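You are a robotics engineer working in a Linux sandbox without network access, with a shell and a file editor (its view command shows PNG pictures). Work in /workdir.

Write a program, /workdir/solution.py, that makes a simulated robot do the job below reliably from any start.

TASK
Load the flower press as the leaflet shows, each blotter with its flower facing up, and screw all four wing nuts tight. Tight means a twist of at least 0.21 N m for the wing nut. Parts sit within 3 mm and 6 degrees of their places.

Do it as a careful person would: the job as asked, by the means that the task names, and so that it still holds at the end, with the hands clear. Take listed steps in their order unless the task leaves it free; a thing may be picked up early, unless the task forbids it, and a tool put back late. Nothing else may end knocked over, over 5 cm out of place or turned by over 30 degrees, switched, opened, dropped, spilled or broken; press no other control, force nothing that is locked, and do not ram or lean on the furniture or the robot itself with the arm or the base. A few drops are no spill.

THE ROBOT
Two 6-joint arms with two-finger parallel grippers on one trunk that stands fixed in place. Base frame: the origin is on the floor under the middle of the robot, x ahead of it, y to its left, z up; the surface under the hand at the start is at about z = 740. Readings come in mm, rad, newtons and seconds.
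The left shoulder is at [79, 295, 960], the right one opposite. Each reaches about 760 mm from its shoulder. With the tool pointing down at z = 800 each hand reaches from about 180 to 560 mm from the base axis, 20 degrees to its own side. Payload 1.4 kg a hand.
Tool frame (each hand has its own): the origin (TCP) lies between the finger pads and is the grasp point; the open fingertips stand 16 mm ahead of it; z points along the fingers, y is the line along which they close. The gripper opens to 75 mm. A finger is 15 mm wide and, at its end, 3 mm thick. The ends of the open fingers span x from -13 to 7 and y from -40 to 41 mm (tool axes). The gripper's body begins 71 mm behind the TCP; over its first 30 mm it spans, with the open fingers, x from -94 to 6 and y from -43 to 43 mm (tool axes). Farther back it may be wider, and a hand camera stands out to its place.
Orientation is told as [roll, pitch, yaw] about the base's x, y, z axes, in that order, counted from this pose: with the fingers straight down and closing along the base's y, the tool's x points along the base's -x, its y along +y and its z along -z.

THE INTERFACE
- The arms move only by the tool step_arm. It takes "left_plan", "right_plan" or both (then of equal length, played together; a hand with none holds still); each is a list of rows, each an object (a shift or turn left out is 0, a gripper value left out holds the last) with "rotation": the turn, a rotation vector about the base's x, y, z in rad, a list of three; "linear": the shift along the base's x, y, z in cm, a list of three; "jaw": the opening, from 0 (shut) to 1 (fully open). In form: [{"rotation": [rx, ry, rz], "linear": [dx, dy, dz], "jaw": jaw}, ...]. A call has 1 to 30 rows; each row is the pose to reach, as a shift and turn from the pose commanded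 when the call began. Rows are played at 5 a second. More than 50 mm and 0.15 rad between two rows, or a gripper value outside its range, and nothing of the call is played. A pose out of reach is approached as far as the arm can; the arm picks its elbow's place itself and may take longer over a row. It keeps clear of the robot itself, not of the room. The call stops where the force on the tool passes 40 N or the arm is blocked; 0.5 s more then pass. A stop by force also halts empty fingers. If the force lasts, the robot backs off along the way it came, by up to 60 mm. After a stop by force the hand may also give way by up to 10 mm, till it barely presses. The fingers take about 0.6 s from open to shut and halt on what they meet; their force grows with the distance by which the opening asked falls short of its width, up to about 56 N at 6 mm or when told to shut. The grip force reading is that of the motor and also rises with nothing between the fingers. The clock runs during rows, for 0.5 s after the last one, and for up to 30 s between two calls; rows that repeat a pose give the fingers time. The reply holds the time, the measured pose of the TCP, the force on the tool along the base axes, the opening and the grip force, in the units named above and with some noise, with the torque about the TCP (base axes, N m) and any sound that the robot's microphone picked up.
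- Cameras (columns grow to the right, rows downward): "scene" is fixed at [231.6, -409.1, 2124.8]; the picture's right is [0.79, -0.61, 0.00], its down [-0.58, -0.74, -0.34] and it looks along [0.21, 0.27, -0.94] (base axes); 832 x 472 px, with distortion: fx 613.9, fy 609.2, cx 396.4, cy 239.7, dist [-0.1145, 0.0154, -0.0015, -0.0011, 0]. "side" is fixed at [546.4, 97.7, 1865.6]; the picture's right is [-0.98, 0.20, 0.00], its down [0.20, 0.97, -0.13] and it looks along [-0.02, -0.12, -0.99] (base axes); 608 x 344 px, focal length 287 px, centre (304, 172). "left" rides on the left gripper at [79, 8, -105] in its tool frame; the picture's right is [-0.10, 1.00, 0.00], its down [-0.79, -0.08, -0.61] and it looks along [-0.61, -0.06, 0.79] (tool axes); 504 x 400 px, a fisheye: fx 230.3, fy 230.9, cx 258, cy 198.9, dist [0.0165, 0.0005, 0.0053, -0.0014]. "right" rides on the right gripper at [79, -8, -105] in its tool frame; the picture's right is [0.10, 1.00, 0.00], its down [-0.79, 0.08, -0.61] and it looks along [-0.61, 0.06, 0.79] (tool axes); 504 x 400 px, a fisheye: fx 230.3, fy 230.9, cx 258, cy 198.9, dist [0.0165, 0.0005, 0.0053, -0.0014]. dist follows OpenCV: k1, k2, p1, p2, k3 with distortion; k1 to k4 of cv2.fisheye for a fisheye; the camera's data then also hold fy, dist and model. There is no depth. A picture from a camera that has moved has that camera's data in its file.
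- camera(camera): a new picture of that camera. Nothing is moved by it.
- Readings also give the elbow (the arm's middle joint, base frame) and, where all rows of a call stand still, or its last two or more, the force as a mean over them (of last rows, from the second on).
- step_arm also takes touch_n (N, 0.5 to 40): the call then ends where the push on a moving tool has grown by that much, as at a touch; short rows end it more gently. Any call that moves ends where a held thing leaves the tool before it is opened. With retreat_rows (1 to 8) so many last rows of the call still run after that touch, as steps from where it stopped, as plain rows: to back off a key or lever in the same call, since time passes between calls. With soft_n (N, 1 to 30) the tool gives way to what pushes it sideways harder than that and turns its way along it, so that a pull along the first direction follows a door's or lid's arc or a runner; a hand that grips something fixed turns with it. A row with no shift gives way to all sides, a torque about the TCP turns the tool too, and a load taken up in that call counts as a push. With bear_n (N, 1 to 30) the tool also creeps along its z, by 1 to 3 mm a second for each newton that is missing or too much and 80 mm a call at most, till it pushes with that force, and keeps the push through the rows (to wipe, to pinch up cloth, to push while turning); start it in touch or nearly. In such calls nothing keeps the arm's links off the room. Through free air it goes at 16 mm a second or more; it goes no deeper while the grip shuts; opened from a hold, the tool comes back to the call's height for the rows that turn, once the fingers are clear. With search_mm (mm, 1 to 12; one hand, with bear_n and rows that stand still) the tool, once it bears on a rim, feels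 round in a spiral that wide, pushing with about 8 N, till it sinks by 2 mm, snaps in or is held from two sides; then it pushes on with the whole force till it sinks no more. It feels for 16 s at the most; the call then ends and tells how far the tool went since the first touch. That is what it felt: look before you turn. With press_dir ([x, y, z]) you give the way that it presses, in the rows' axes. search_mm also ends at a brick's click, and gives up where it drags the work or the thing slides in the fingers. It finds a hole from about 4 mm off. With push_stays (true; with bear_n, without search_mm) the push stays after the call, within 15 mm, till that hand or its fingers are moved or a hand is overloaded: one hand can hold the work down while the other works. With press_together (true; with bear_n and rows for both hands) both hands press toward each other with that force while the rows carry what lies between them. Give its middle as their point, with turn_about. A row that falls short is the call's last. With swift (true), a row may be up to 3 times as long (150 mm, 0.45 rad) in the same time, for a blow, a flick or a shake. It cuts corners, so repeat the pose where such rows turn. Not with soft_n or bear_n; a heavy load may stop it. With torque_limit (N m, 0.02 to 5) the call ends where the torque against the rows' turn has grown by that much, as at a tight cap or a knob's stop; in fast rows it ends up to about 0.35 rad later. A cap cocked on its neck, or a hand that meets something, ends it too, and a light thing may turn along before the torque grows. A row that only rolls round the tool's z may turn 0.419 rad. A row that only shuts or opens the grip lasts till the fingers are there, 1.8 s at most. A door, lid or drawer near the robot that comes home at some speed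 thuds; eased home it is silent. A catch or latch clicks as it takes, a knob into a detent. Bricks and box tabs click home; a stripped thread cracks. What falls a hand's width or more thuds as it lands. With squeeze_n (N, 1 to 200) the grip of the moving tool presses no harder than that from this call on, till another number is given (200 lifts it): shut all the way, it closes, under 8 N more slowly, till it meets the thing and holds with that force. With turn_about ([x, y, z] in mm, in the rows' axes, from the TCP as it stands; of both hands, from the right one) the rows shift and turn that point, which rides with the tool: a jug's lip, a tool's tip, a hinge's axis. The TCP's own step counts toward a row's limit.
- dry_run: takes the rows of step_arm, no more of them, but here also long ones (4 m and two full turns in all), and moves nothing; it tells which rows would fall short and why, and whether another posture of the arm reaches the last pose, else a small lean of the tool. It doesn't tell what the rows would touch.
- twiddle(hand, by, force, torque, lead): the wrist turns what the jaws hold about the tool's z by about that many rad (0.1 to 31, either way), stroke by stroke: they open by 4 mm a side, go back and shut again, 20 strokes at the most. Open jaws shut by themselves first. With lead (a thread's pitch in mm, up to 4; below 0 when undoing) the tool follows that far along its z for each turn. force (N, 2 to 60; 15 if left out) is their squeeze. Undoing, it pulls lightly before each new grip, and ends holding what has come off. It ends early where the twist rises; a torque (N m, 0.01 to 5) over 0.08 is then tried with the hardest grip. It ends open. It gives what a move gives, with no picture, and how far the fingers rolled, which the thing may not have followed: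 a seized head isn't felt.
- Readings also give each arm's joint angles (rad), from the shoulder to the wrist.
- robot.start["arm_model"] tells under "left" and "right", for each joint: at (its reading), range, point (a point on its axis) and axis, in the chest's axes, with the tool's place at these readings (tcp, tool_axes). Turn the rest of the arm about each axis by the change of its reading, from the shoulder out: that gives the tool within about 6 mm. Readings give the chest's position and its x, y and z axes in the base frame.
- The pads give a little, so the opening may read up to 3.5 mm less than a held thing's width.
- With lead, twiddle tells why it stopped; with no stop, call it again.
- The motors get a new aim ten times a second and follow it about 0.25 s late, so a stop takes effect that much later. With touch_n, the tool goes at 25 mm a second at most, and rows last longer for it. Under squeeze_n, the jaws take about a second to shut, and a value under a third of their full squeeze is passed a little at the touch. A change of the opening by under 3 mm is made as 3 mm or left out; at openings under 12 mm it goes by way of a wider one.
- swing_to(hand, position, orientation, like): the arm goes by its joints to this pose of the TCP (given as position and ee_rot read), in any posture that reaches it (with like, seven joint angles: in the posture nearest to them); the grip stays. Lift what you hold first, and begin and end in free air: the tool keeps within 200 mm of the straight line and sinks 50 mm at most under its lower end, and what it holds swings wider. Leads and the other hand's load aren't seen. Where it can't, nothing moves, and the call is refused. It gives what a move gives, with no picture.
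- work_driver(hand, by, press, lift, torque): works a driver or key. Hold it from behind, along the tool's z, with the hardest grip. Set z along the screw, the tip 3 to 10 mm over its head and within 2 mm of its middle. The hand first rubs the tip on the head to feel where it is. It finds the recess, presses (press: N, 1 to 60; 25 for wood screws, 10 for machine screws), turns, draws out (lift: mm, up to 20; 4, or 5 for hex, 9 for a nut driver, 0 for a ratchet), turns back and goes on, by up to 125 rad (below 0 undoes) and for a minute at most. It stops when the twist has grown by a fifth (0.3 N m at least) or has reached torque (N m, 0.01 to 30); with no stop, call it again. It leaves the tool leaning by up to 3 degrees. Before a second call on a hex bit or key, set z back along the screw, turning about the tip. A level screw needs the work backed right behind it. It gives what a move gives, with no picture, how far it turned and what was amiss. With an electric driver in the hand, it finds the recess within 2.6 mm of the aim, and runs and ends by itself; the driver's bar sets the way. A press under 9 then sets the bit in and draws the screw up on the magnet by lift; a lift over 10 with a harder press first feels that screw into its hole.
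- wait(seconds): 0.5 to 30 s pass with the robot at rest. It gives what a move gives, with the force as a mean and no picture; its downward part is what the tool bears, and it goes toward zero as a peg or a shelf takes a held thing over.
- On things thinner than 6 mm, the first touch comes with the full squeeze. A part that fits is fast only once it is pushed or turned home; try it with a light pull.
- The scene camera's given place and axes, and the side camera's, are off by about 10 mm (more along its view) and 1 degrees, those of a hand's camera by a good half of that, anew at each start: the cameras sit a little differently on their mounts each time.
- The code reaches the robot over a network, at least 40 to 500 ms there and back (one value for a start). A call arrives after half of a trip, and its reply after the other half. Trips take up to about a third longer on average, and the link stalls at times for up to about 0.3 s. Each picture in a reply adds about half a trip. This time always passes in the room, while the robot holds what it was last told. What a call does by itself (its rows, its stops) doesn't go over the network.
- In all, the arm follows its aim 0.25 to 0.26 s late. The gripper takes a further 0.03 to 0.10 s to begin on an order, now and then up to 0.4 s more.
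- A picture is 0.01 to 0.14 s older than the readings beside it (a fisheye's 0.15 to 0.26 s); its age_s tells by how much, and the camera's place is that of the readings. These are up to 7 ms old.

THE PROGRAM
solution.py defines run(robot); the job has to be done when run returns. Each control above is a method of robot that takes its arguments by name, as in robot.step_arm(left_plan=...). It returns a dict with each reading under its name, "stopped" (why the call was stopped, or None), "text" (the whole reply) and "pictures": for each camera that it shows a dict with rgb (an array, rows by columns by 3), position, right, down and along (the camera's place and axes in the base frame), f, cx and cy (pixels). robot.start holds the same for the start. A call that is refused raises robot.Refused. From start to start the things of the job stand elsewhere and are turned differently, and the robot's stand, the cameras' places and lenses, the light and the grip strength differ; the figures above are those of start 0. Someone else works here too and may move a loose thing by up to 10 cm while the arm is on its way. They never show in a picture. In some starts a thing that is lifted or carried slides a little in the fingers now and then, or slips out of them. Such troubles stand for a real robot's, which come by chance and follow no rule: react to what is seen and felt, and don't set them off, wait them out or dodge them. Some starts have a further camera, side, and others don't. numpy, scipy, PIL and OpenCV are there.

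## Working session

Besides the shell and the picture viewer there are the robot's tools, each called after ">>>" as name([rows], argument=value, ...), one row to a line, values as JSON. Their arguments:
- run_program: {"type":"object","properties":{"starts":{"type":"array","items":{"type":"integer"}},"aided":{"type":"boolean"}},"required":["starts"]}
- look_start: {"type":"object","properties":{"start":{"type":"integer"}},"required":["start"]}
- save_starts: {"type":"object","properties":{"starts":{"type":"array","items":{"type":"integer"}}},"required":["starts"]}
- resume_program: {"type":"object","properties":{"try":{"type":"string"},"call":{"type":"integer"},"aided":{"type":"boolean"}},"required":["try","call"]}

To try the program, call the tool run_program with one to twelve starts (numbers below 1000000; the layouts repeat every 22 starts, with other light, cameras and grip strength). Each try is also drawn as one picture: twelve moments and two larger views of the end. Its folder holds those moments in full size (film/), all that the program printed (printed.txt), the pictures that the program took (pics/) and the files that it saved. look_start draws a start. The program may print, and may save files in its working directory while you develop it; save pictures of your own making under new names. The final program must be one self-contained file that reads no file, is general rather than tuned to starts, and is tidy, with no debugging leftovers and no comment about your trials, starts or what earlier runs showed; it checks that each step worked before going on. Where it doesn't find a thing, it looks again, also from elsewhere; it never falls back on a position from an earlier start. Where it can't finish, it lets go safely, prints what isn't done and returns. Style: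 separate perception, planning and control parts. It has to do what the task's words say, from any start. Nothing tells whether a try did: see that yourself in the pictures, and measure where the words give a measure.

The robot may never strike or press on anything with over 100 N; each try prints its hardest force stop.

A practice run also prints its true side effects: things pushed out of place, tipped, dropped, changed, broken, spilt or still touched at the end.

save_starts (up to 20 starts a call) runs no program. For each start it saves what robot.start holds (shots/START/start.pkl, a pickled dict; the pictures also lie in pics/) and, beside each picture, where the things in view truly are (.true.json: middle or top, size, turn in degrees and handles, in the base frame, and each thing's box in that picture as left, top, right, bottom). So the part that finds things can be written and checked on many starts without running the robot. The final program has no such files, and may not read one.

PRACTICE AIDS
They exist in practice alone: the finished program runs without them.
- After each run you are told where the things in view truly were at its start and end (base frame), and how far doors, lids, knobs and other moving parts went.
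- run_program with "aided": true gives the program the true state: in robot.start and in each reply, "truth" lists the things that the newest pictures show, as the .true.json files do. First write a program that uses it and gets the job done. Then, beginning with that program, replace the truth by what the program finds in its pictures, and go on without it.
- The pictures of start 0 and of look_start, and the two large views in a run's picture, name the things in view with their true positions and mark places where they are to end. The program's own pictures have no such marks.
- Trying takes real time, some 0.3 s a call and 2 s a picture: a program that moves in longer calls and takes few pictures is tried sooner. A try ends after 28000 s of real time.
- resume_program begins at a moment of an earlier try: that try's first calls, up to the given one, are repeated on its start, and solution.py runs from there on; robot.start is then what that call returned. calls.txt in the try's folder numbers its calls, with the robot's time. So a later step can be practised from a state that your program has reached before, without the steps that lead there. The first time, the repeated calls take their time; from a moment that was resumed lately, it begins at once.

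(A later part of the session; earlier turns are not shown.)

```bash
cd /workdir && cat src/p7*.py; cat src/p0*.py; cat src/p1*.py
```

```text
# ======================================================================================
# The job
# ======================================================================================

class Job:
    """Goes through the leaflet's steps, and after a setback makes the hands free and tries the step again."""

    TRIES, PATIENCE = 24, 1500.0

    def __init__(self, robot):
        self.scene = Scene(robot.start)
        self.finder = Finder(self.scene)
        self.crew = Crew(robot, self.finder)
        self.scout = Scout(self.finder, self.crew)
        self.handler, self.screwer = Handler(self.scout), Screwer(self.scout)
        self.troubles = (Setback, robot.Refused)
        self.base_way, self.placed = [], {}
        steps = leaflet_steps()
        nuts = [index for index, (kind, _) in enumerate(steps) if kind == "nut"]
        self.steps = steps
        self.to_do = [("find the kit", self.scout.survey)]
        for index, (kind, seat) in enumerate(steps):
            self.to_do.append((f"put the {self._name(index)} on", functools.partial(self._load, index)))
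            if kind == "nut":
                self.to_do.append((f"run the {self._name(index)} down", functools.partial(self._run_down, index)))
        for verb, index in itertools.product(("tighten", "retighten"), nuts):
            self.to_do.append((f"{verb} the {self._name(index)}", functools.partial(self._tighten, index)))
        self.to_do.append(("slide the press back", self._return_base))

    def _name(self, index):
        kind, seat = self.steps[index]
        end = "" if kind in PLATES else "far " if seat[0, 3] > 0 else "near "
        return f"{end}{'left' if seat[1, 3] > 0 else 'right'} {kind}"

    def carry_out(self):
        while self.to_do and self._persist(*self.to_do[0]):
            self.to_do.pop(0)

    def _persist(self, title, action):
        """Tries a step until it works, so many times and for so many seconds at most."""
        deadline = self.crew.clock + self.PATIENCE
        for _ in range(self.TRIES):
            try:
                action()
                return True
            except self.troubles as trouble:
                print(f"While trying to {title}: {trouble}.")
                self.free_hands()
            if self.crew.clock > deadline:
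                break
        return False

    def free_hands(self):
        """Sets down what a hand still holds, and lifts both clear with open fingers."""
        for hand in self.crew.hands:
            for remedy in [self._set_down] * 3 + [self._withdraw]:
                try:
                    remedy(hand)
                except self.troubles as trouble:
                    print(f"While freeing the {hand.name} hand: {trouble}.")

    def _set_down(self, hand):
        if hand.held:
            hand.rise()
        if hand.held and hand.arm.opening > 3:
            self.handler.put_down(hand, hand.pose[:2, 3], self.base_way)

    def _withdraw(self, hand):
        if hand.held:
            self.scene.lose(hand.held)
        if hand.pose[2, 3] < TRAVEL_Z - 15:
            hand.glide([hand.reading], 10.0)
            hand.set_opening(min(hand.arm.opening + 10, FULL_OPENING))
            hand.rise()

    def _bring_base(self):
        """Makes sure that the base is known and stands where the hands can work on it."""
        scene = self.scene
        self.scout.find("tray", 2)
        self.scout.find("base")
        for _ in range(8):
            poses = base_route(scene)
            if abs(scene.base.position[0] - WORK_X) < 20 and abs(yaw_of(scene.base.pose)) < 0.3 and abs(poses[-1][1, 3] - poses[0][1, 3]) < 45:
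                return
            self.base_way = self.base_way or poses
            obstacles = in_the_way(scene, poses)
            if obstacles:
                self._set_aside(obstacles[0], poses)
            else:
                self.handler.slide_base(poses)
        raise Setback("the base doesn't come within reach")

    def _set_aside(self, body, reserved=()):
        """Moves the body to bare table in front, as upright as can be, or else makes room round it."""
        scene, failed = self.scene, self.handler.failed
        if body.kind in BRASS and not self.finder.is_settled(body):
            self.scout.inspect(body)
        grasps = [] if lying_on(scene, body) else grasps_of(scene, body, failed)
        if not grasps:
            others = lying_on(scene, body) or [other for other in scene.loose(*PLATES, *BRASS) if other is not body]
            gaps = [Relief([other]).gap(apply(body.pose, body.points)).min() for other in others]
            grasps = grasps_of(scene, others[int(np.argmin(gaps))], failed) if others and min(gaps) < 25 else []
        hemmed_in = scene.relief(body).gap(apply(body.pose, body.points)).min() < 12
        change_tack = len(failed) % 3 == 2
        if body.kind in BRASS and (not grasps or hemmed_in and (grasps[0].firmness < 0.4) != change_tack):
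            push = plan_push(scene, body, failed)
            if push:
                self.handler.push(body, *push)
                return self.scout.inspect(body)
        if not grasps:
            scene.lose(body)
            raise Setback(f"there is no way to take the {body.kind}")
        self.handler.pick(grasps[0])
        hand, body = self.crew.call(grasps[0].arm), grasps[0].body
        near = (300.0, 0.0) if body.kind in PLATES else (330.0, scene.base.position[1] + 210 * hand.arm.side)
        self.handler.put_down(hand, np.array(near), [*self.base_way, *reserved])
        if body.kind in BRASS:
            self.scout.inspect(body)
        else:
            hand.look(INVENTORY)

    def _load(self, index):
        scene, (kind, seat) = self.scene, self.steps[index]
        for _ in range(12):
            self._bring_base()
            strays = sum(body.strayed for body in scene.missing(kind))
            self.scout.find(kind, max(len(scene.loose(kind)) + strays, 1))
            place = (scene.base.pose @ seat)[:3, 3]
            bodies = sorted(scene.loose(kind), key=lambda body: np.linalg.norm(body.position - place) + 150 * lies_over(body))
            if np.linalg.norm((bodies[0].position - place) * [1, 1, 0.4]) < 4 and lean_of(bodies[0].pose) < 0.1:
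                place[2] = max(place[2], bodies[0].position[2] * (kind == "nut"))
                scene.reset(bodies[0], make_pose(place, bodies[0].pose[:3, :3]), spread(0.5, 2, 0.005, 0.01), scene.base)
                self.placed[index] = bodies[0]
                return
            if kind in BRASS and not self.finder.is_settled(bodies[0]):
                self.scout.inspect(bodies[0])
                continue
            plan = next(filter(None, (plan_loading(scene, body, seat, self.handler.failed) for body in bodies[:4 if kind in PLATES else 1])), None)
            if plan is None:
                self._set_aside(bodies[0])
                continue
            grasp, turned_seat = plan
            self.handler.pick(grasp)
            self.handler.thread(self.crew.call(grasp.arm), turned_seat)
            self.placed[index] = grasp.body
            return
        raise Setback(f"the {kind} doesn't come to lie so that it can be put on")

    def _run_down(self, index):
        if self.placed[index].carrier is not self.scene.base:
            self._load(index)
        self._bring_base()
        self.screwer.run_down(self.placed[index], self.steps[index][1])

    def _tighten(self, index):
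        self._bring_base()
        self.screwer.tighten(self.placed[index])

    def _return_base(self):
        """Slides the press back the way it came, as far as that is free, and stops short of the leaflet."""
        self.scout.find("base")
        others = self.scene.relief(*self.scene.riding_on(self.scene.base))
        poses = list(itertools.takewhile(lambda pose: others.gap(base_outline(pose)).min() > 2, self.base_way[:1:-1]))
        if poses:
            nearest = int(np.argmin([np.linalg.norm(pose[:3, 3] - self.scene.base.position) for pose in poses]))
            self.handler.slide_base([self.scene.base.pose] + poses[nearest:])

    def finish(self):
        self.free_hands()
        for hand in self.crew.hands:
            try:
                self.crew.park(hand)
            except self.troubles as trouble:
                print(f"While parking the {hand.name} hand: {trouble}.")
        if self.to_do:
            print("Not done: " + "; ".join(title for title, _ in self.to_do) + ".")
        else:
            print("The press is loaded and all four wing nuts are tight.")


def run(robot):
    job = Job(robot)
    try:
        job.carry_out()
    finally:
        job.finish()
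"""Load the flower press as its leaflet shows and screw the four wing nuts tight.

Lengths are in mm and angles in rad, in the robot's base frame unless said otherwise.
A pose is a 4 x 4 matrix; a twist is a shift followed by a rotation vector.
"""
import functools
import itertools
import re

import cv2
import numpy as np
from scipy import ndimage
from scipy.spatial.transform import Rotation

# ======================================================================================
# Geometry
# ======================================================================================

UP = np.array([0.0, 0.0, 1.0])
TOOL_DOWN = np.diag([-1.0, 1.0, -1.0])
PLANAR = [0, 1, 5]


def unit(vectors):
    vectors = np.asarray(vectors, float)
    return vectors / np.maximum(np.linalg.norm(vectors, axis=-1, keepdims=True), 1e-12)


def turn(rotation_vector):
    return cv2.Rodrigues(np.asarray(rotation_vector, float))[0]


def turn_between(first, second):
    """Rotation vector, in the outer axes, that takes the first matrix to the second."""
    return Rotation.from_matrix(second[:3, :3] @ first[:3, :3].T).as_rotvec()


def make_pose(position, rotation=np.eye(3)):
    pose = np.eye(4)
    pose[:3, :3], pose[:3, 3] = rotation, position
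    return pose


def level_pose(x, y, z, yaw):
    return make_pose([x, y, z], turn(UP * yaw))


def inverse(pose):
    return make_pose(-pose[:3, :3].T @ pose[:3, 3], pose[:3, :3].T)


def squared_up(pose):
    """The pose with rounding errors taken out of its rotation."""
    left, _, right = np.linalg.svd(pose[:3, :3])
    return make_pose(pose[:3, 3], left @ right)


def apply(pose, points):
    return np.asarray(points, float) @ pose[:3, :3].T + pose[:3, 3]


def shifted(pose, shift):
    return make_pose(pose[:3, 3] + shift, pose[:3, :3])


def raised(pose, height):
    return shifted(pose, UP * height)


def nudged(pose, twist):
    """The pose shifted, and turned about its own origin."""
    return make_pose(pose[:3, 3] + twist[:3], turn(twist[3:]) @ pose[:3, :3])


def swung(pose, pivot, rotation_vector):
    rotation = turn(rotation_vector)
    return make_pose(pivot + rotation @ (pose[:3, 3] - pivot), rotation @ pose[:3, :3])


def twist_between(first, second):
    return np.r_[second[:3, 3] - first[:3, 3], turn_between(first, second)]


def yaw_of(pose):
    return np.arctan2(pose[1, 0], pose[0, 0])


def lean_of(pose):
    """Angle between the pose's z axis and the upward direction."""
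    return np.arccos(np.clip(pose[2, 2], -1, 1))


def wrap(angle, period=2 * np.pi):
    return (angle + period / 2) % period - period / 2


def spread(across, height, lean, yaw):
    """Standard deviations of a twist."""
    return np.array([across, across, height, lean, lean, yaw])


def tool_pose(position, yaw=0.0, pitch=0.0):
    """A tool that closes along a level line, its fingers pointing down and by the pitch forward."""
    return make_pose(position, turn(UP * yaw) @ turn([0, -pitch, 0]) @ TOOL_DOWN)


def grid(xs, ys, z):
    return np.stack(np.meshgrid(xs, ys, [z], indexing="ij"), -1)[:, :, 0]


def box(x, y, z):
    """A box, as its low and its high corner, from its three ranges."""
    return np.sort(np.array([x, y, z], float), axis=1).T


def first_hits(origin, directions, boxes):
    """Distance along each ray to the nearest of the boxes (inf where it meets none)."""
    slowness = 1 / np.where(np.abs(directions) < 1e-9, 1e-9, directions)[:, None]
    low, high = (boxes[:, 0] - origin) * slowness, (boxes[:, 1] - origin) * slowness
    enter, leave = np.minimum(low, high).max(2), np.maximum(low, high).min(2)
    return np.where((enter < leave) & (enter > 0), enter, np.inf).min(1)


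def corners(one_box):
    return np.array(list(itertools.product(*one_box.T)))


def fill_outline(image, points, value):
    """Paints the convex outline of points, given as columns and rows, into the image."""
    cv2.fillConvexPoly(image, cv2.convexHull(np.round(np.clip(points, -4000, 4000) * 16).astype(np.int32)), value, shift=4)


# ======================================================================================
# The kit and the hand: shapes, colours and the leaflet's recipe
# ======================================================================================

# The layers from the bottom up, for the left and for the right stack.
LAYERS = (("felt", "felt"), ("pink", "blue"), ("felt", "felt"), ("yellow", "purple"), ("board", "board"))
PLATES = ("felt", "board", "yellow", "pink", "purple", "blue")
BRASS = ("washer", "nut")
INVENTORY = ("tray", "tray", "base") + sum(LAYERS, ()) + BRASS * 4

TABLE_Z = 740.0
PLATE_LENGTH, PLATE_WIDTH, HOLE_X, HOLE_RADIUS = 140.0, 46.0, 58.0, 3.6
THICKNESS = {"felt": 6.0, "board": 12.0, "yellow": 4.0, "pink": 4.0, "purple": 4.0, "blue": 4.0, "washer": 2.0}
BASE_LENGTH, BASE_WIDTH, BASE_HEIGHT = 160.0, 150.0, 22.0
STUD_Y, STUD_RADIUS, STUD_TOP = 44.0, 2.9, 68.0
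WASHER_RADIUS, WASHER_BORE = 9.0, 3.5
HUB_RADIUS, HUB_HEIGHT, NUT_BORE, WING_THICKNESS, WING_TIP_Z = 6.4, 8.0, 3.0, 2.8, 4.0
WING_OUTLINE = np.array([(5.5, -5.5), (10.5, -3.5), (14.3, 0.0), (15.5, 4.0), (14.7, 8.0), (9.2, 8.0), (5.5, 1.5)])
NUT_REST_LEANS = (0.0, 1.57, 2.13)
TRAY_X, TRAY_Y, TRAY_RIM, TRAY_FLOOR, TRAY_HEIGHT, TRAY_REST = 80.0, 187.5, 5.0, 5.0, 9.0, 13.0
SMALL_PARTS_Y, PLATE_SEATS_Y, RISER_X = -162.5, -107.5 + 66.0 * np.arange(5), 35.0
PEGS_X = {"washer": (-20.0, 20.0), "nut": (-60.0, 60.0)}

# Colours as multiples of the table's, which cancels the light and the camera's cast.
COLOURS = {"felt": (0.70, 0.80, 1.02), "board": (0.67, 0.54, 0.51), "yellow": (1.10, 1.17, 0.99),
           "pink": (1.05, 0.96, 1.33), "purple": (0.86, 0.86, 1.47), "blue": (0.78, 1.04, 1.57),
           "wood": (1.05, 1.01, 0.99), "lining": (0.27, 0.38, 0.42), "steel": (0.66, 0.72, 0.89),
           "hub": (0.72, 0.56, 0.30), "finger": (0.22, 0.24, 0.27)}

# A finger at levels along the tool's z: x of its back, and its thickness. Its front is flat.
FINGER_Z = np.array([16.0, 13.0, 8.0, 0.0, -10.0, -20.0, -30.0, -40.0, -50.0, -60.0, -70.0])
FINGER_BACK = np.array([-5.8, -8.3, -13.1, -19.2, -25.4, -31.9, -38.2, -45.9, -52.0, -58.0, -64.0])
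FINGER_THICKNESS = np.array([2.6, 3.3, 4.1, 5.5, 7.2, 11.1, 15.3, 19.5, 23.5, 25.4, 26.0])
FINGER_FRONT, FINGER_TIP, FULL_OPENING = 6.8, 16.0, 75.0
# The fingertips touch a little beyond the end of the outline that the camera sees.
FINGER_REACH = 18.3


def finger_at(levels):
    """The x of a finger's back, and its thickness, at these levels."""
    return tuple(np.interp(-levels, -FINGER_Z, values) for values in (FINGER_BACK, FINGER_THICKNESS))


def hand_boxes(opening):
    """Boxes, in the tool frame, that enclose the fingers and the gripper's body."""
    boxes = [box((-94, 7), (-52, 52), (-160, -68))]
    for side, level in itertools.product((-1, 1), range(len(FINGER_Z) - 1)):
        inner = side * opening / 2
        boxes.append(box((FINGER_BACK[level + 1], FINGER_FRONT), (inner, inner + side * FINGER_THICKNESS[level + 1]),
                         FINGER_Z[level:level + 2]))
    return np.array(boxes)


class Edges:
    """Points on the borders of level faces, each with the way out of its face."""

    def __init__(self, points, outward, colour, needs_wall=False):
        self.points, self.outward = np.asarray(points, float), np.asarray(outward, float)
        self.colour, self.needs_wall = colour, needs_wall

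    @classmethod
    def rectangle(cls, half_x, half_y, z, colour, sense=1, step=4.0, **options):
        points, outward = [], []
        for axis, (reach, span) in enumerate([(half_x, half_y), (half_y, half_x)]):
            for side, along in itertools.product((-1, 1), np.linspace(2.5 - span, span - 2.5, int(2 * span / step))):
                points.append([side * reach, along, z] if axis == 0 else [along, side * reach, z])
                outward.append(np.eye(3)[axis] * side * sense)
        return cls(points, outward, colour, **options)

    @classmethod
    def circle(cls, x, z, radius, colour, sense=1, count=12):
        angles = np.arange(count) * 2 * np.pi / count
        ring = np.stack([np.cos(angles), np.sin(angles), 0 * angles], 1)
        return cls(ring * radius + [x, 0, z], ring * sense, colour)


def stud_tip(stack, end):
    """Tip of a stud in the base's frame; stack is +1 for the left one, end +1 for the far one."""
    return np.array([end * HOLE_X, stack * STUD_Y, STUD_TOP])


STUDS = ((1, 1), (1, -1), (-1, 1), (-1, -1))


def cylinder(radius, low, high):
    return np.vstack([Edges.circle(0, z, radius, "brass", count=24).points for z in (low, high)])


# The corners of the brass things' convex parts. A nut's origin is the top of its hub; its wings lie along y.
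BRASS_PARTS = {"washer": [cylinder(WASHER_RADIUS, -THICKNESS["washer"] / 2, THICKNESS["washer"] / 2)],
               "nut": [cylinder(HUB_RADIUS, -HUB_HEIGHT, 0.0)]
               + [np.array([[face * WING_THICKNESS / 2, side * y, z] for face in (-1, 1) for y, z in WING_OUTLINE])
                  for side in (-1, 1)]}


def underside(kind):
    """How far a part reaches below its origin."""
    return HUB_HEIGHT if kind == "nut" else THICKNESS[kind] / 2


def holes_of(kind):
    """Where the studs enter a part, in its own frame."""
    return np.array([[x, 0, -underside(kind)] for x in ((-HOLE_X, HOLE_X) if kind in PLATES else (0,))])


def shape_of(kind):
    """Boxes and edges of a thing. Trays and the base have their origin on the table, plates in the middle."""
    if kind == "tray":
        x, y, z = TRAY_X + TRAY_RIM, TRAY_Y + TRAY_RIM, (0, TRAY_HEIGHT)
        boxes = [box((-x, x), (-y, y), (0, TRAY_FLOOR))]
        boxes += [box((s * TRAY_X, s * x), (-y, y), z) for s in (-1, 1)]
        boxes += [box((-x, x), (s * TRAY_Y, s * y), z) for s in (-1, 1)]
        posts = [(peg, SMALL_PARTS_Y, 1.5, 1.5, TRAY_REST + 2) for peg in PEGS_X["washer"]]
        posts += [(peg, SMALL_PARTS_Y, 1.5, 1.5, TRAY_REST - 2) for peg in PEGS_X["nut"]]
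        posts += [(peg, SMALL_PARTS_Y, 12, 3, TRAY_REST) for peg in PEGS_X["washer"]]
        posts += [(s * RISER_X, seat, 4, 13, TRAY_REST) for s in (-1, 1) for seat in PLATE_SEATS_Y]
        boxes += [box((a - da, a + da), (b - db, b + db), (0, top)) for a, b, da, db, top in posts]
        edges = [Edges.rectangle(TRAY_X, TRAY_Y, TRAY_HEIGHT, "wood", -1, 7.0),
                 Edges.rectangle(x, y, TRAY_HEIGHT, "wood", 1, 7.0, needs_wall=True)]
    elif kind == "base":
        x, y = BASE_LENGTH / 2, BASE_WIDTH / 2
        boxes = [box((-x, x), (-y, y), (0, BASE_HEIGHT))]
        boxes += [box(tip[0] + np.array([-2, 2]), tip[1] + np.array([-2, 2]), (BASE_HEIGHT, STUD_TOP))
                  for tip in itertools.starmap(stud_tip, STUDS)]
        edges = [Edges.rectangle(x, y, BASE_HEIGHT, "wood")]
    elif kind == "washer":
        z = underside(kind)
        boxes = [box((-7.5, 7.5), (-4.5, 4.5), (-z, z)), box((-4.5, 4.5), (-7.5, 7.5), (-z, z))]
        edges = [Edges.circle(0, z, WASHER_RADIUS, "brass", count=32), Edges.circle(0, z, WASHER_BORE, "brass", -1)]
    elif kind == "nut":
        boxes = [box((-5, 5), (-4, 4), (-HUB_HEIGHT, 0)), box((-4, 4), (-5, 5), (-HUB_HEIGHT, 0))]
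        boxes += [box((-1.2, 1.2), (side * 8, side * 14.5), (-2, 7.5)) for side in (-1, 1)]
        edges = [Edges.circle(0, 0, HUB_RADIUS, "hub", count=20), Edges.circle(0, 0, NUT_BORE, "hub", -1)]
    else:
        x, y, z = PLATE_LENGTH / 2, PLATE_WIDTH / 2, underside(kind)
        boxes = [box((-x, x), (-y, y), (-z, z))]
        edges = [Edges.rectangle(x, y, z, kind)]
        edges += [Edges.circle(end * HOLE_X, z, HOLE_RADIUS, kind, -1) for end in (-1, 1)]
        if kind == "board":
            edges.append(Edges.rectangle(x, y, -z, kind, needs_wall=True))
    return np.array(boxes), edges


class Body:
    """A rigid thing. Its pose is kept relative to its carrier: the table (None), the base or an arm."""

    def __init__(self, kind, block):
        self.kind, self.block = kind, block
        self.boxes, self.edges = shape_of(kind)
        self.parts = BRASS_PARTS.get(kind) or [corners(one_box) for one_box in self.boxes]
        self.points = np.vstack(self.parts)
        self.found, self.strayed, self.misses, self.freedom = False, False, 0, np.zeros(6)
        self.seen, self.support, self.squash = 0.0, 0.0, 1.0
        self.put(np.eye(4), None)

    def put(self, pose, carrier):
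        self.carrier = carrier
        self.local = squared_up(inverse(carrier.pose) @ pose if carrier else pose)

    @property
    def pose(self):
        return self.carrier.pose @ self.local if self.carrier else self.local

    @property
    def position(self):
        return self.pose[:3, 3]

    def chain(self):
        """The body and all that carries it."""
        link = self
        while link:
            yield link
            link = link.carrier

    def state(self):
        return self.local

    def restore(self, state, change):
        self.local = nudged(state, change)

    def twist_per_change(self):
        """How the body's twist in the base frame follows from a change of its state."""
        return np.kron(np.eye(2), self.carrier.pose[:3, :3] if self.carrier else np.eye(3))


class Relief:
    """A map of how high the given things stand over the table."""

    ORIGIN, SIZE = np.array([100.0, -750.0]), (700, 1500)

    def __init__(self, bodies, elsewhere=()):
        """Elsewhere are further things, each as a pose and a body that is thought to stand there."""
        self.heights = np.full(self.SIZE, TABLE_Z, np.float32)
        parts = [apply(pose, part) for pose, body in [*((body.pose, body) for body in bodies), *elsewhere] for part in body.parts]
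        for part in sorted(parts, key=lambda part: part[:, 2].max()):
            fill_outline(self.heights, (part[:, :2] - self.ORIGIN)[:, ::-1], float(part[:, 2].max()))
        self._widened = {0: self.heights}
        self._gaps = None

    def _at(self, image, points):
        cells = np.clip(np.round(points[..., :2] - self.ORIGIN).astype(int), 0, np.array(self.SIZE) - 1)
        return image[cells[..., 0], cells[..., 1]]

    def height(self, points, within=0):
        """The highest top within so many whole mm of each point."""
        if within not in self._widened:
            self._widened[within] = cv2.dilate(self.heights, cv2.getStructuringElement(cv2.MORPH_ELLIPSE, (2 * within + 1,) * 2))
        return self._at(self._widened[within], points)

    def gap(self, points):
        """Distance from each point to the nearest thing, below 0 inside one."""
        if self._gaps is None:
            bare = (self.heights < TABLE_Z + 1).astype(np.uint8)
            self._gaps = cv2.distanceTransform(bare, cv2.DIST_L2, 5) - cv2.distanceTransform(1 - bare, cv2.DIST_L2, 5)
        return self._at(self._gaps, points)
```

```bash
cd /workdir && cat src/p3_scene.py; cat harness.py; cat x2.py; cat stub.sh; cat tr.py
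```

```text
# ======================================================================================
# Perception: one estimate of the arms' errors and of all the things, refined by every picture
# ======================================================================================

class Arm:
    """An arm's kinematics, and the learned difference between its readings and where the tool truly is."""

    # Rows: joint offsets, sag per N m, backlash, twist of the arm's root, twist of the tool, and what is
    # left over at the present posture.
    EXPECTED = np.array([[0] * 6, [0, 0.6e-3, 1e-3, 5e-3, 2e-3, 0], [-1.7e-3, -0.3e-3, 0.2e-3, 0.2e-3, -0.3e-3, -0.5e-3],
                         [0, 0, 0, 0, -0.012, 0], [0] * 6, [0] * 6], float)
    DEVIATION = np.array([[0.012, 0.02, 0.015, 0.05, 0.035, 0.05], [1e-5, 1e-3, 1e-3, 3e-3, 3e-3, 1e-5],
                          [0.6e-3, 0.3e-3, 0.3e-3, 0.3e-3, 0.5e-3, 0.4e-3], [9, 9, 9, 0.005, 0.012, 0.005],
                          [1.5, 1.5, 2.0, 0.006, 0.006, 0.006], [1.8, 1.8, 1.2, 0.004, 0.004, 0.003]])
    LINK_WEIGHTS = np.array([0.0, 12.8, 9.8, 3.9, 3.9, 5.9])
    # The hand's outermost points, the camera first. Each has to stay ahead of the trunk's beam or above it.
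    HULL = np.array([(90, 0, -115)] + [(x, y, z) for x, z in ((7, 10), (7, -55), (-94, -55)) for y in (-50, 50)], float)
    BEAM_X, BEAM_Z, SHOULDER_RADIUS = 183.0, 874.0, 100.0
    carrier, found = None, True

    def __init__(self, model, chest, block):
        joints = [index for index, axis in enumerate(model["axis"]) if np.any(axis)]
        self.at, self.limits = np.array(model["at"])[joints], np.array(model["range"])[joints]
        self.points, self.axes = np.array(model["point"])[joints] + chest, unit(np.array(model["axis"])[joints])
        self.tool_at = squared_up(make_pose(np.array(model["tcp"]) + chest, np.array(model["tool_axes"]).T))
        self.side = np.sign(self.points[0, 1])
        self.block, self.errors = block, self.EXPECTED.copy()
        self.angles, self.slack = self.at.copy(), np.zeros(6)
        self.opening, self.mount, self.table_colour = FULL_OPENING, None, None
        self.pose = self.true_pose(self.angles)
        self._lay_out()

    def forward(self, angles):
        """The tool's pose and the joints' points and axes at these angles."""
        moved, points, axes = np.eye(4), [], []
        for point, axis, change in zip(self.points, self.axes, angles - self.at):
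            points.append(apply(moved, point))
            axes.append(moved[:3, :3] @ axis)
            rotation = turn(axis * change)
            moved = moved @ make_pose(point - rotation @ point, rotation)
        return moved @ self.tool_at, np.array(points), np.array(axes)

    def _lay_out(self):
        """Measures the links with the arm straight ahead and the tool down, for the inverse kinematics."""
        angles = self.at.copy()
        for _ in range(6):
            tool, points, axes = self.forward(angles)
            angles[0] += np.arctan2(axes[1, 0], axes[1, 1]) * axes[0, 2]
            angles[3:] += np.linalg.solve(axes[3:].T, turn_between(tool, TOOL_DOWN)) * (abs(axes[1, 0]) < 1e-3)
        wrist = points[5] + axes[5] * (axes[5] @ (points[4] - points[5]))
        self.straight, self.senses = angles, np.sign(axes.sum(1))
        self.wrist_in_tool = apply(inverse(tool), wrist)
        in_plane = np.vstack([points[:4], wrist]) @ [1, 0, -1j]
        self.links = np.diff(in_plane)

    def inverse(self, pose):
        """Angles that put the tool at the pose, and the room left to the limits (below 0: out of reach)."""
        wrist = apply(pose, self.wrist_in_tool) - self.points[0]
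        bearing = np.arctan2(wrist[1], wrist[0])
        pitch, roll, spin = Rotation.from_matrix(turn(-UP * bearing) @ pose[:3, :3] @ TOOL_DOWN).as_euler("YXZ")
        root, upper, lower, last = self.links
        span = np.hypot(*wrist[:2]) - 1j * wrist[2] - root - last * np.exp(1j * pitch)
        cosine = (abs(span) ** 2 - abs(upper) ** 2 - abs(lower) ** 2) / (2 * abs(upper * lower))
        elbow = np.arccos(np.clip(cosine, -1, 1)) - np.angle(lower / upper)
        shoulder = np.angle(span / (upper + lower * np.exp(1j * elbow)))
        angles = self.straight + self.senses * [bearing, shoulder, elbow, pitch - shoulder - elbow, roll, spin]
        stretch = (abs(upper) + abs(lower) - abs(span)) / 200
        return angles, min(stretch, (angles - self.limits[:, 0]).min(), (self.limits[:, 1] - angles).min())

    def deflection(self, angles):
        """How far each joint truly stands from its reading."""
        tool, points, axes = self.forward(angles)
        middles = np.array([points[0], points[1:3].mean(0), points[2:4].mean(0), points[4], points[5],
                            points[5] + 50 * tool[:3, 2]])
        levers = np.triu(np.ones((6, 6)))[..., None] * (middles[None] - points[:, None])
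        torques = (np.cross(np.einsum("jlk,l->jk", levers, self.LINK_WEIGHTS), -UP) * axes).sum(1) / 1000
        return self.errors[0] + self.errors[1] * torques + self.errors[2] * self.slack

    def _root_and_tip(self):
        root = make_pose(self.points[0])
        return nudged(root, self.errors[3]) @ inverse(root), nudged(np.eye(4), self.errors[4] + self.errors[5])

    def true_pose(self, angles):
        root, tip = self._root_and_tip()
        return root @ self.forward(angles + self.deflection(angles))[0] @ tip

    def angles_for(self, pose):
        """Readings at which the tool truly is at the pose, and the room left to the limits."""
        root, tip = self._root_and_tip()
        angles, room = self.inverse(inverse(root) @ pose @ inverse(tip))
        angles = angles - self.deflection(angles - self.errors[0])
        reading = self.forward(angles)[0]
        hull = apply(reading, self.HULL)
        off_beam = np.maximum(hull[:, 0] - self.BEAM_X, hull[:, 2] - self.BEAM_Z).min()
        off_shoulder = min(np.linalg.norm(hull[0, :2] - self.points[0, :2]), hull[0, 0]) - self.SHOULDER_RADIUS
        return angles, min(room, self.inverse(reading)[1], off_beam / 200, off_shoulder / 200)

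    def room(self, *poses):
        return min(self.angles_for(pose)[1] for pose in poses)

    def set_angles(self, angles):
        self.slack = np.clip(self.slack + (angles - self.angles) / 0.003, -1, 1)
        self.angles = angles
        self.pose = self.true_pose(angles)

    @property
    def position(self):
        return self.pose[:3, 3]

    def shape(self):
        return self.pose, hand_boxes(self.opening)

    def state(self):
        return self.errors

    def restore(self, state, change):
        self.errors = state + change.reshape(6, 6)
        self.pose = self.true_pose(self.angles)

    def twist_per_change(self):
        state, pose, columns = self.errors, self.pose, []
        for step in np.diag(self.DEVIATION.ravel() * 0.01):
            self.restore(state, step)
            columns.append(twist_between(pose, self.pose) / step.sum())
        self.errors, self.pose = state, pose
        return np.array(columns).T


class Scene:
    """The arms and the kit's things, with the joint covariance of all their states."""

    def __init__(self, start):
        self.covariance = np.zeros((0, 0))
        self.arms = {name: Arm(start["arm_model"][name], np.array(start["chest position"]),
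                               self._new_block(Arm.DEVIATION.ravel())) for name in ("left", "right")}
        self.inventory = [Body(kind, self._new_block(np.zeros(6))) for kind in INVENTORY]
        self.base = self.inventory[INVENTORY.index("base")]
        self.members = [*self.arms.values(), *self.inventory]

    def _new_block(self, deviations):
        size = len(self.covariance)
        self.covariance = np.pad(self.covariance, (0, len(deviations)))
        self.covariance[size:, size:] = np.diag(deviations ** 2)
        return slice(size, size + len(deviations))

    def known(self, *kinds):
        """The things whose place is known, of these kinds or of all."""
        return [body for body in self.inventory
                if all(link.found for link in body.chain()) and (body.kind in kinds or not kinds)]

    def missing(self, *kinds):
        """The things whose place isn't known, first those that have strayed from a hand or from the press."""
        bodies = [body for body in self.inventory if not body.found and (body.kind in kinds or not kinds)]
        return sorted(bodies, key=lambda body: not body.strayed)

    def loose(self, *kinds):
        """The known things that lie about, neither held nor part of the press."""
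        return [body for body in self.known(*kinds) if body.carrier is None]

    def riding_on(self, carrier):
        """The body and all that has been put on it."""
        return [body for body in self.inventory if carrier in body.chain()]

    def relief(self, *left_out):
        return Relief([body for body in self.known() if body not in left_out and not isinstance(body.carrier, Arm)])

    def reset(self, body, pose, deviations, carrier=None):
        """Gives a body a new pose and carrier, with deviations in the carrier's axes, and forgets the old."""
        body.put(pose, carrier)
        body.found, body.misses = True, 0
        body.freedom = np.maximum(deviations, spread(4, 4, 0.12, 0.08) if isinstance(carrier, Arm) else spread(4, 0, 0, 0.05))
        self.covariance[body.block] = self.covariance[:, body.block] = 0
        self.loosen(body, deviations)

    def loosen(self, body, deviations):
        self.covariance[body.block, body.block] += np.diag(np.square(deviations))

    def lose(self, body):
        body.strayed = body.carrier is not None
        body.put(body.pose, None)
        body.found, body.squash = False, 1.0

    def memento(self):
        return self.covariance.copy(), [member.state() for member in self.members]

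    def go_back(self, memento, change=None):
        """Returns to an earlier estimate, with a change of its states if one is given."""
        self.covariance = memento[0].copy()
        change = np.zeros(len(self.covariance)) if change is None else change
        for member, state in zip(self.members, memento[1]):
            member.restore(state, change[member.block])

    def _impose(self, rows, surprise, deviations):
        gain = self.covariance @ rows.T @ np.linalg.inv(rows @ self.covariance @ rows.T + np.diag(np.square(deviations)))
        self.go_back(self.memento(), gain @ surprise)
        self.covariance -= gain @ rows @ self.covariance

    def impose_height(self, body, point, height, deviation):
        """Takes in that a point of the body, given in its frame, is at this height."""
        place = apply(body.pose, point)
        rows = np.zeros((1, len(self.covariance)))
        rows[0, body.block] = np.r_[UP, np.cross(place - body.position, UP)] @ body.twist_per_change()
        self._impose(rows, [height - place[2]], [deviation])

    def impose_sighting(self, body, arm, pose, deviations):
        """Takes in a loose body's place and heading on the table, as reckoned from the arm."""
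        rows, twists = np.zeros((6, len(self.covariance))), arm.twist_per_change()
        rows[:, body.block], rows[:, arm.block] = np.eye(6), -twists
        rows[:3, arm.block] -= np.cross(twists[3:].T, body.position - arm.position).T
        self._impose(rows[PLANAR], twist_between(body.pose, pose)[PLANAR], deviations[PLANAR])

    def sight(self, body, arm, pose, deviations):
        """Starts a loose body anew from a pose that is reckoned from the arm, and so shares its error."""
        self.reset(body, pose, deviations)
        self.loosen(body, spread(100, 0, 0, 1))
        self.impose_sighting(body, arm, pose, np.maximum(deviations, 0.01))

    def arm_moved(self, arm, angles):
        """Takes new joint readings; what was learned for the old posture alone fades."""
        change = angles - arm.angles
        kept = 0.996 * np.exp(-change @ change / 0.5) if np.abs(change).max() > 1.5e-3 else 1.0
        local = slice(arm.block.stop - 6, arm.block.stop)
        self.covariance[local] *= kept
        self.covariance[:, local] *= kept
        self.covariance[local, local] += np.diag((1 - kept ** 2) * Arm.DEVIATION[5] ** 2)
        arm.errors = arm.errors * np.array([1, 1, 1, 1, 1, kept])[:, None]
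        arm.set_angles(angles)

    def unsettle(self, arm, times):
        """Allows for the arm being further off at its present posture than usual, as under a load."""
        local = slice(arm.block.stop - 6, arm.block.stop)
        self.covariance[local, local] += np.diag((times * Arm.DEVIATION[5]) ** 2)

    def blockers(self):
        return [(body.pose, body.boxes) for body in self.known()] + [arm.shape() for arm in self.arms.values()]

    def view_from(self, arm, picture):
        """The picture as a view, with its reference colour taken from the bare table in it."""
        view = View(picture, arm.pose @ arm.mount, arm.table_colour)
        view.blockers = self.blockers()
        across = np.arange(-260.0, 261.0, 13.0)
        points = grid(view.eye[0] + 60 + across, view.eye[1] + across, TABLE_Z).reshape(-1, 3)
        points = points[view.shows(view.project(points)) & (points[:, 0] > 220) & (points[:, 0] < 650)]
        points = points[view.unhidden(points + UP)]
        if len(points):
            colours = view.sample(view.project(points)[None])[0]
            colours = colours[view.likeness(colours, "wood", 1.3) > 0.3]
            if len(colours) > 40:
                view.table_colour = arm.table_colour = np.median(colours, axis=0)
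        return view

    def absorb(self, view, arm, bodies, least_support=0.4):
        """Refines the estimate by these bodies' edges in the view, and notes how well each is borne out.

        The result is the share of the edges that the picture bears out; nothing changes if that is too low.
        """
        memento = self.memento()
        values, vectors = np.linalg.eigh(self.covariance)
        root = (vectors * np.sqrt(np.maximum(values, 0)))[:, values > 1e-14]
        size = root.shape[1]
        arm_twists = arm.twist_per_change()

        def settle(guess):
            self.go_back(memento, root @ guess[:size])
            view.pose, view.blockers = arm.pose @ arm.mount, self.blockers()

        def linearise():
            """The probes, and how they move with the unknowns and with each body's blur and shift in this picture."""
            probes = lay_probes(view, bodies)
            if probes is None:
                return None, None
            motion, flaws = np.zeros((len(probes.points), len(root))), np.zeros((len(probes.points), 3 * len(bodies)))
            motion[:, arm.block] = -probes.motion(arm.position) @ arm_twists
            for index in np.unique(probes.owners):
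                rows = probes.owners == index
                flaws[rows, 3 * index:3 * index + 3] = np.c_[np.full(rows.sum(), 0.4), 0.15 * probes.across[rows]]
                for link in bodies[index].chain():
                    twists = arm_twists if link is arm else link.twist_per_change()
                    motion[rows, link.block] += probes.motion(link.position)[rows] @ twists
            return probes, np.hstack([motion @ root, flaws])

        for body in bodies:
            body.seen = body.support = 0.0
        guess = np.zeros(size + 3 * len(bodies))
        settle(guess)
        probes, motion = linearise()
        if probes is None:
            return 0.0
        doubt = np.percentile(np.linalg.norm(motion[:, :size], axis=1), 80)
        if doubt > 0.8:
            guess[:size] = probes.search(int(min(4 + 3 * doubt, 45))).best_guess(motion[:, :size])
        for scales in ((2.5, 1.8), (1.3, 1.0), (0.8, 0.7, 0.7)):
            settle(guess)
            probes, motion = linearise()
            if probes is None:
                settle(0 * guess)
                return 0.0
            probes.search(5)
            start = motion[:, :size] @ guess[:size]
            for scale in scales:
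                targets, weights = probes.match(motion @ guess - start, scale)
                information = motion.T * weights @ motion + np.eye(len(guess))
                guess = np.linalg.solve(information, motion.T @ (weights * (targets + start)))

        weights = probes.match(motion @ guess - start, 1.5)[1]
        for body in bodies:
            own = np.array([body in other.chain() for other in bodies])[probes.owners]
            body.seen = probes.weight[own].sum()
            body.support = weights[own].sum() / max(body.seen, 1e-9)
        support = weights.sum() / probes.weight.sum()
        settle(guess * (support >= least_support))
        if support >= least_support:
            self.covariance = root @ np.linalg.inv(information)[:size, :size] @ root.T
        return support


"""dev harness: trace, snapshots, checkpoints. solution.py = stub that calls harness.run"""
import sys, os, pickle, time, traceback, json
sys.path.insert(0,'/workdir')
import lib
from dev import *
T0=time.time(); TR=None; R=None; JOB=None; CFG={}
def log(*a):
    TR.write('#%d '%R.n+' '.join(str(x) for x in a)+'\n'); TR.flush()
def where():
    return '>'.join(f.name for f in traceback.extract_stack() if f.filename.endswith('lib.py') and f.name not in('run','carry_out','look','play','glide','<lambda>','_see'))
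def ints(v): return '['+','.join('%.0f'%x for x in v)+']'
def f1(v): return '['+','.join('%.1f'%x for x in np.ravel(v))+']'
class Rec:
    def __init__(self,robot):
        self.r=robot; self.start=robot.start; self.Refused=robot.Refused; self.n=0; self.last=robot.start; self.lastpic={}; self.clock=0
    def __reduce__(self): return (int,())
    def __getattr__(self,k):
        f=getattr(self.r,k)
        def g(**kw):
            if time.time()-T0>CFG.get('real',9000) or self.clock>CFG.get('sim',4500) or os.path.exists('/workdir/STOP'): log('TIMEOUT'); raise Stop()
            try: rep=f(**kw)
            except self.Refused as e:
                self.n+=1; log('REFUSED',e,where()); raise
            self.n+=1; self.clock=rep.get('clock',self.clock)
            if k=='camera': self.lastpic=rep; return rep
            self.last=rep
            extra=[l for l in rep['text'].split('\n') if not l.startswith(('left','right','chest','clock','head'))]
            extra+=[v for k2,v in rep.items() if 'out of reach' in k2]
            h='left' if 'left_plan' in kw else 'right'
            log('   mv',h[0],len(kw.get(h+'_plan',[])),f1(rep[h+'_position']),'w%.1f'%rep[h+'_width'],'F',ints(rep[h+'_force']),'T%.2f'%rep[h+'_torque'][2],where(),*(['!!',rep.get('stopped'),extra] if extra or rep.get('stopped') else []))
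            return rep
        return g
ABS=[]
_abs=Scene.absorb
def absorb(self,view,arm,bodies,*a):
    r=_abs(self,view,arm,bodies,*a); c='a' if len(bodies)>len(self.riding_on(self.base)) or not bodies else bodies[0].kind[0]; ABS.append((c.upper() if r>=(a[0] if a else .4) else c)+('%d'%(r*100) if c=='a' else '')); return r
Scene.absorb=absorb
def light(sc):
    ix={m:i for i,m in enumerate(sc.members)}
    return sc.covariance[np.triu_indices(len(sc.covariance))],[{k:(ix.get(v) if k=='carrier' else v) for k,v in vars(m).items() if k not in('boxes','edges','parts','points') or isinstance(m,Arm)} for m in sc.members]
_look=Hand.look
def look(self,seek=()):
    sc=self.scene; before=set(sc.known()); t=time.process_time()
    pickle.dump(light(sc),open('c/l%04d.pkl'%(R.n+1),'wb')); ref=min(sc.known() or [self],key=lambda b:np.linalg.norm(b.pose[:3,3]-self.pose[:3,3])+1e3*(b is self.held)); p0=inverse(ref.pose)@self.pose; del ABS[:]
    _look(self,seek)
    inn=twist_between(p0,inverse(ref.pose)@self.pose)
    now=set(sc.known()); truth=R.lastpic.get('truth')
    s='look %s %s'%(self.name[0],where())+''.join(' +'+b.kind+ints(b.position) for b in now-before)+''.join(' -'+b.kind+ints(b.position) for b in before-now)
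    s+=' | '+' '.join('%s%.2f'%(b.kind[:3],b.support) for b in sc.known() if b.seen>10 and (b.support<0.5 or b is sc.base or b is self.held))
    b=self.held
    if b is not None: s+=' | held '+f1(b.local[:3,3])
    if b is not None and b is not sc.base and sc.base.found and np.linalg.norm(b.position-sc.base.position)<130:
        loc=inverse(sc.base.pose)@b.pose; s+=' rel '+f1(loc[:3,3])+' lean%.0f'%np.degrees(lean_of(loc))
        if truth:
            tb=versus(sc.base,truth); tt=versus(b,truth)
            if tb and tt:
                B=level_pose(*(np.array(tb[0]['centre'])-[0,0,34]),np.radians(tb[0]['yaw'])); B=B@level_pose(0,0,0,np.pi/2*round(wrap(yaw_of(sc.base.pose)-yaw_of(B))/(np.pi/2)))
                s+=' true '+f1(apply(inverse(B),tt[0]['centre']))+' tilt%.0f'%tt[0]['tilt']
    log(s,'inn%.1f/%.1f'%(np.linalg.norm(inn[:3]),57.3*np.linalg.norm(inn[3:])),''.join(ABS),'%.1fs'%(time.process_time()-t))
    self.view.blockers=sc.blockers(); im=draw(self.view,sc.known(),1.5); cv2.putText(im,'%d %s'%(R.n,where()[-50:]),(6,20),0,0.55,(255,255,255),2)
    cv2.imwrite('s/%04d.jpg'%R.n,im,[cv2.IMWRITE_JPEG_QUALITY,85])
    if truth: open('truth.jsonl','a').write(json.dumps([R.n,[(t['name'],t['centre'],t['yaw'],t['tilt']) for t in truth]])+'\n')
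Hand.look=look
_desc=Hand.descend
def desc(self,goal,*a,**k):
    l0=self.lag.copy(); z0=self.pose[2,3]; _desc(self,goal,*a,**k); log('   desc',self.name[0],'from %.0f'%(z0-goal[2,3]),'miss',f1(twist_between(goal,self.pose)*[1,1,1,57.3,57.3,57.3]),'used',f1(l0[:3]),'lag',f1(twist_between(self.reading,self.commanded)[:3]))
Hand.descend=desc
_si=Setback.__init__
def sinit(self,*a): _si(self,*a); log('SETBACK',*a,where())
Setback.__init__=sinit
_pick=Handler.pick
def pick(self,g):
    log('PICK',g.body.kind,ints(g.body.position),'lean%.0f'%np.degrees(lean_of(g.body.pose)),'L' if g.arm is self.scene.arms['left'] else 'R','pitch%.2f along%d lift%.1f firm%.2f slack%d width%.1f ahead%.0f head%.2f'%(g.pitch,g.along,g.lift,g.firmness,g.slack,g.width,g.ahead,heading_of(g.pose)),'HUB'*int(g.by_hub),'gr'*int(g.grounded))
    return _pick(self,g)
Handler.pick=pick
_put=Handler.put_down
def put(self,hand,*a):
    b=hand.held; so=hand.set_opening
    def so2(*x,**k):
        log('PUT',b.kind,f1(b.position),'lean%.0f roll%.0f pitch%.2f yaw%.2f'%(np.degrees(lean_of(b.pose)),np.degrees(np.arcsin(b.pose[2,1])),np.arcsin(-hand.pose[2,0]),heading_of(hand.pose)),'low%.1f tips%.1f'%(apply(b.pose,b.points)[:,2].min(),fingertip_height(hand.pose))); return so(*x,**k)
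    hand.set_opening=so2
    try: return _put(self,hand,*a)
    finally: del hand.set_opening
Handler.put_down=put
_push=Handler.push
def push(self,b,arm,poses,shift):
    log('PUSH',b.kind,ints(b.position),ints(shift),[round(float(fingertip_height(p))) for p in poses]); return _push(self,b,arm,poses,shift)
Handler.push=push
_insp=Scout.inspect
def insp(self,b):
    _insp(self,b); log('INSPECT',b.kind,f1(b.position),'lean%.0f roll%.0f sup%.2f'%(np.degrees(lean_of(b.pose)),np.degrees(np.arcsin(b.pose[2,1])),b.support))
Scout.inspect=insp
_cal=Hand.calibrate_camera
def cal(self):
    n=self.arm.mount; s=_cal(self); log('CAL',self.name,'%.2f'%s,f1(twist_between(n,self.arm.mount)*[1,1,1,57.3,57.3,57.3])); return s
Hand.calibrate_camera=cal
class Stop(BaseException): pass
class Steps(list):
    def pop(self,i):
        r=list.pop(self,i); checkpoint(); return r
def checkpoint():
    j=JOB
    if not j.to_do: return
    views=[h.view for h in j.crew.hands]; tr=j.troubles; j.troubles=None
    for h in j.crew.hands: h.view=None
    pickle.dump((R.n,j),open('c/%04d.pkl'%R.n,'wb')); j.troubles=tr
    for h,v in zip(j.crew.hands,views): h.view=v
    log('STEP',j.to_do[0][0],'t=%d real=%d cpu=%d'%(R.clock,time.time()-T0,time.process_time()))
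    if CFG.get('stop') and CFG['stop'] in j.to_do[0][0]: raise Stop()
def run(robot,**cfg):
    global TR,R,JOB
    CFG.update(cfg); os.makedirs('s',exist_ok=True); os.makedirs('c',exist_ok=True)
    TR=open('trace.txt','w'); R=Rec(robot); t0=time.time()
    if cfg.get('resume'):
        R.n,JOB=pickle.load(open('/workdir/runs/'+cfg['resume']+'.pkl','rb')); JOB.troubles=(Setback,robot.Refused)
        for h in JOB.crew.hands: h.robot=R; h.take_in(robot.start)
    else:
        JOB=Job(R); JOB.to_do=Steps(JOB.to_do)
    if cfg.get('tries'): JOB.TRIES=cfg['tries']
    try:
        if cfg.get('script'): cfg['script'](JOB,R,log)
        else: JOB.carry_out()
        del JOB.to_do[1:]; JOB.finish()
    except Stop: print('stopped on purpose')
    except Exception: print(traceback.format_exc()[-1200:]); log('CRASH',traceback.format_exc())
    print('calls',R.n,'clock %d real %d'%(R.clock,time.time()-t0))
from dev import *
def righting(job):
    sc=job.scene
    for _ in range(24):
        job._bring_base(); job.scout.find('nut',4)
        todo=[b for b in sc.loose('nut') if not job.finder.is_settled(b)]
        if todo: job.scout.inspect(todo[0]); continue
        todo=[b for b in sc.loose('nut') if lies_over(b)]
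        if not todo: return
        job._set_aside(todo[0])
    raise Setback('too long')
def script(job,R,log):
    job.to_do.insert(1,('right nuts',functools.partial(righting,job)))
    job.carry_out()
#!/bin/bash
# usage: stub.sh "resume='021_start7/c/0100',stop='washer'"
cd /workdir && python build.py && cat > solution.py <<F
import os, sys
os.environ['OMP_NUM_THREADS']='1'
sys.path.insert(0,'/workdir')
import harness
def run(robot): harness.run(robot,$1)
F
python -c "import harness"
# tr.py run a b [filter]: compact trace
import sys,glob,re
f=glob.glob('/workdir/runs/'+sys.argv[1]+'*')[0]+'/trace.txt'; a,b=int(sys.argv[2]),int(sys.argv[3]); flt=sys.argv[4] if len(sys.argv)>4 else None
for l in open(f):
    m=re.match(r'#(\d+) ',l)
    if not m or not a<=int(m[1])<=b or (flt and not re.search(flt,l)): continue
    l=re.sub(r'\S*>(\w+>\w+)',r'\1',l); l=re.sub(r' +',' ',l); l=re.sub(r' [\d.]+s$','',l.rstrip()); l=re.sub(r'; the commanded pose.*','',l); l=re.sub(r'-0\.0\b','0',l); l=l.replace('.0,',',').replace('.0]',']')
    print(l[1:210])
```

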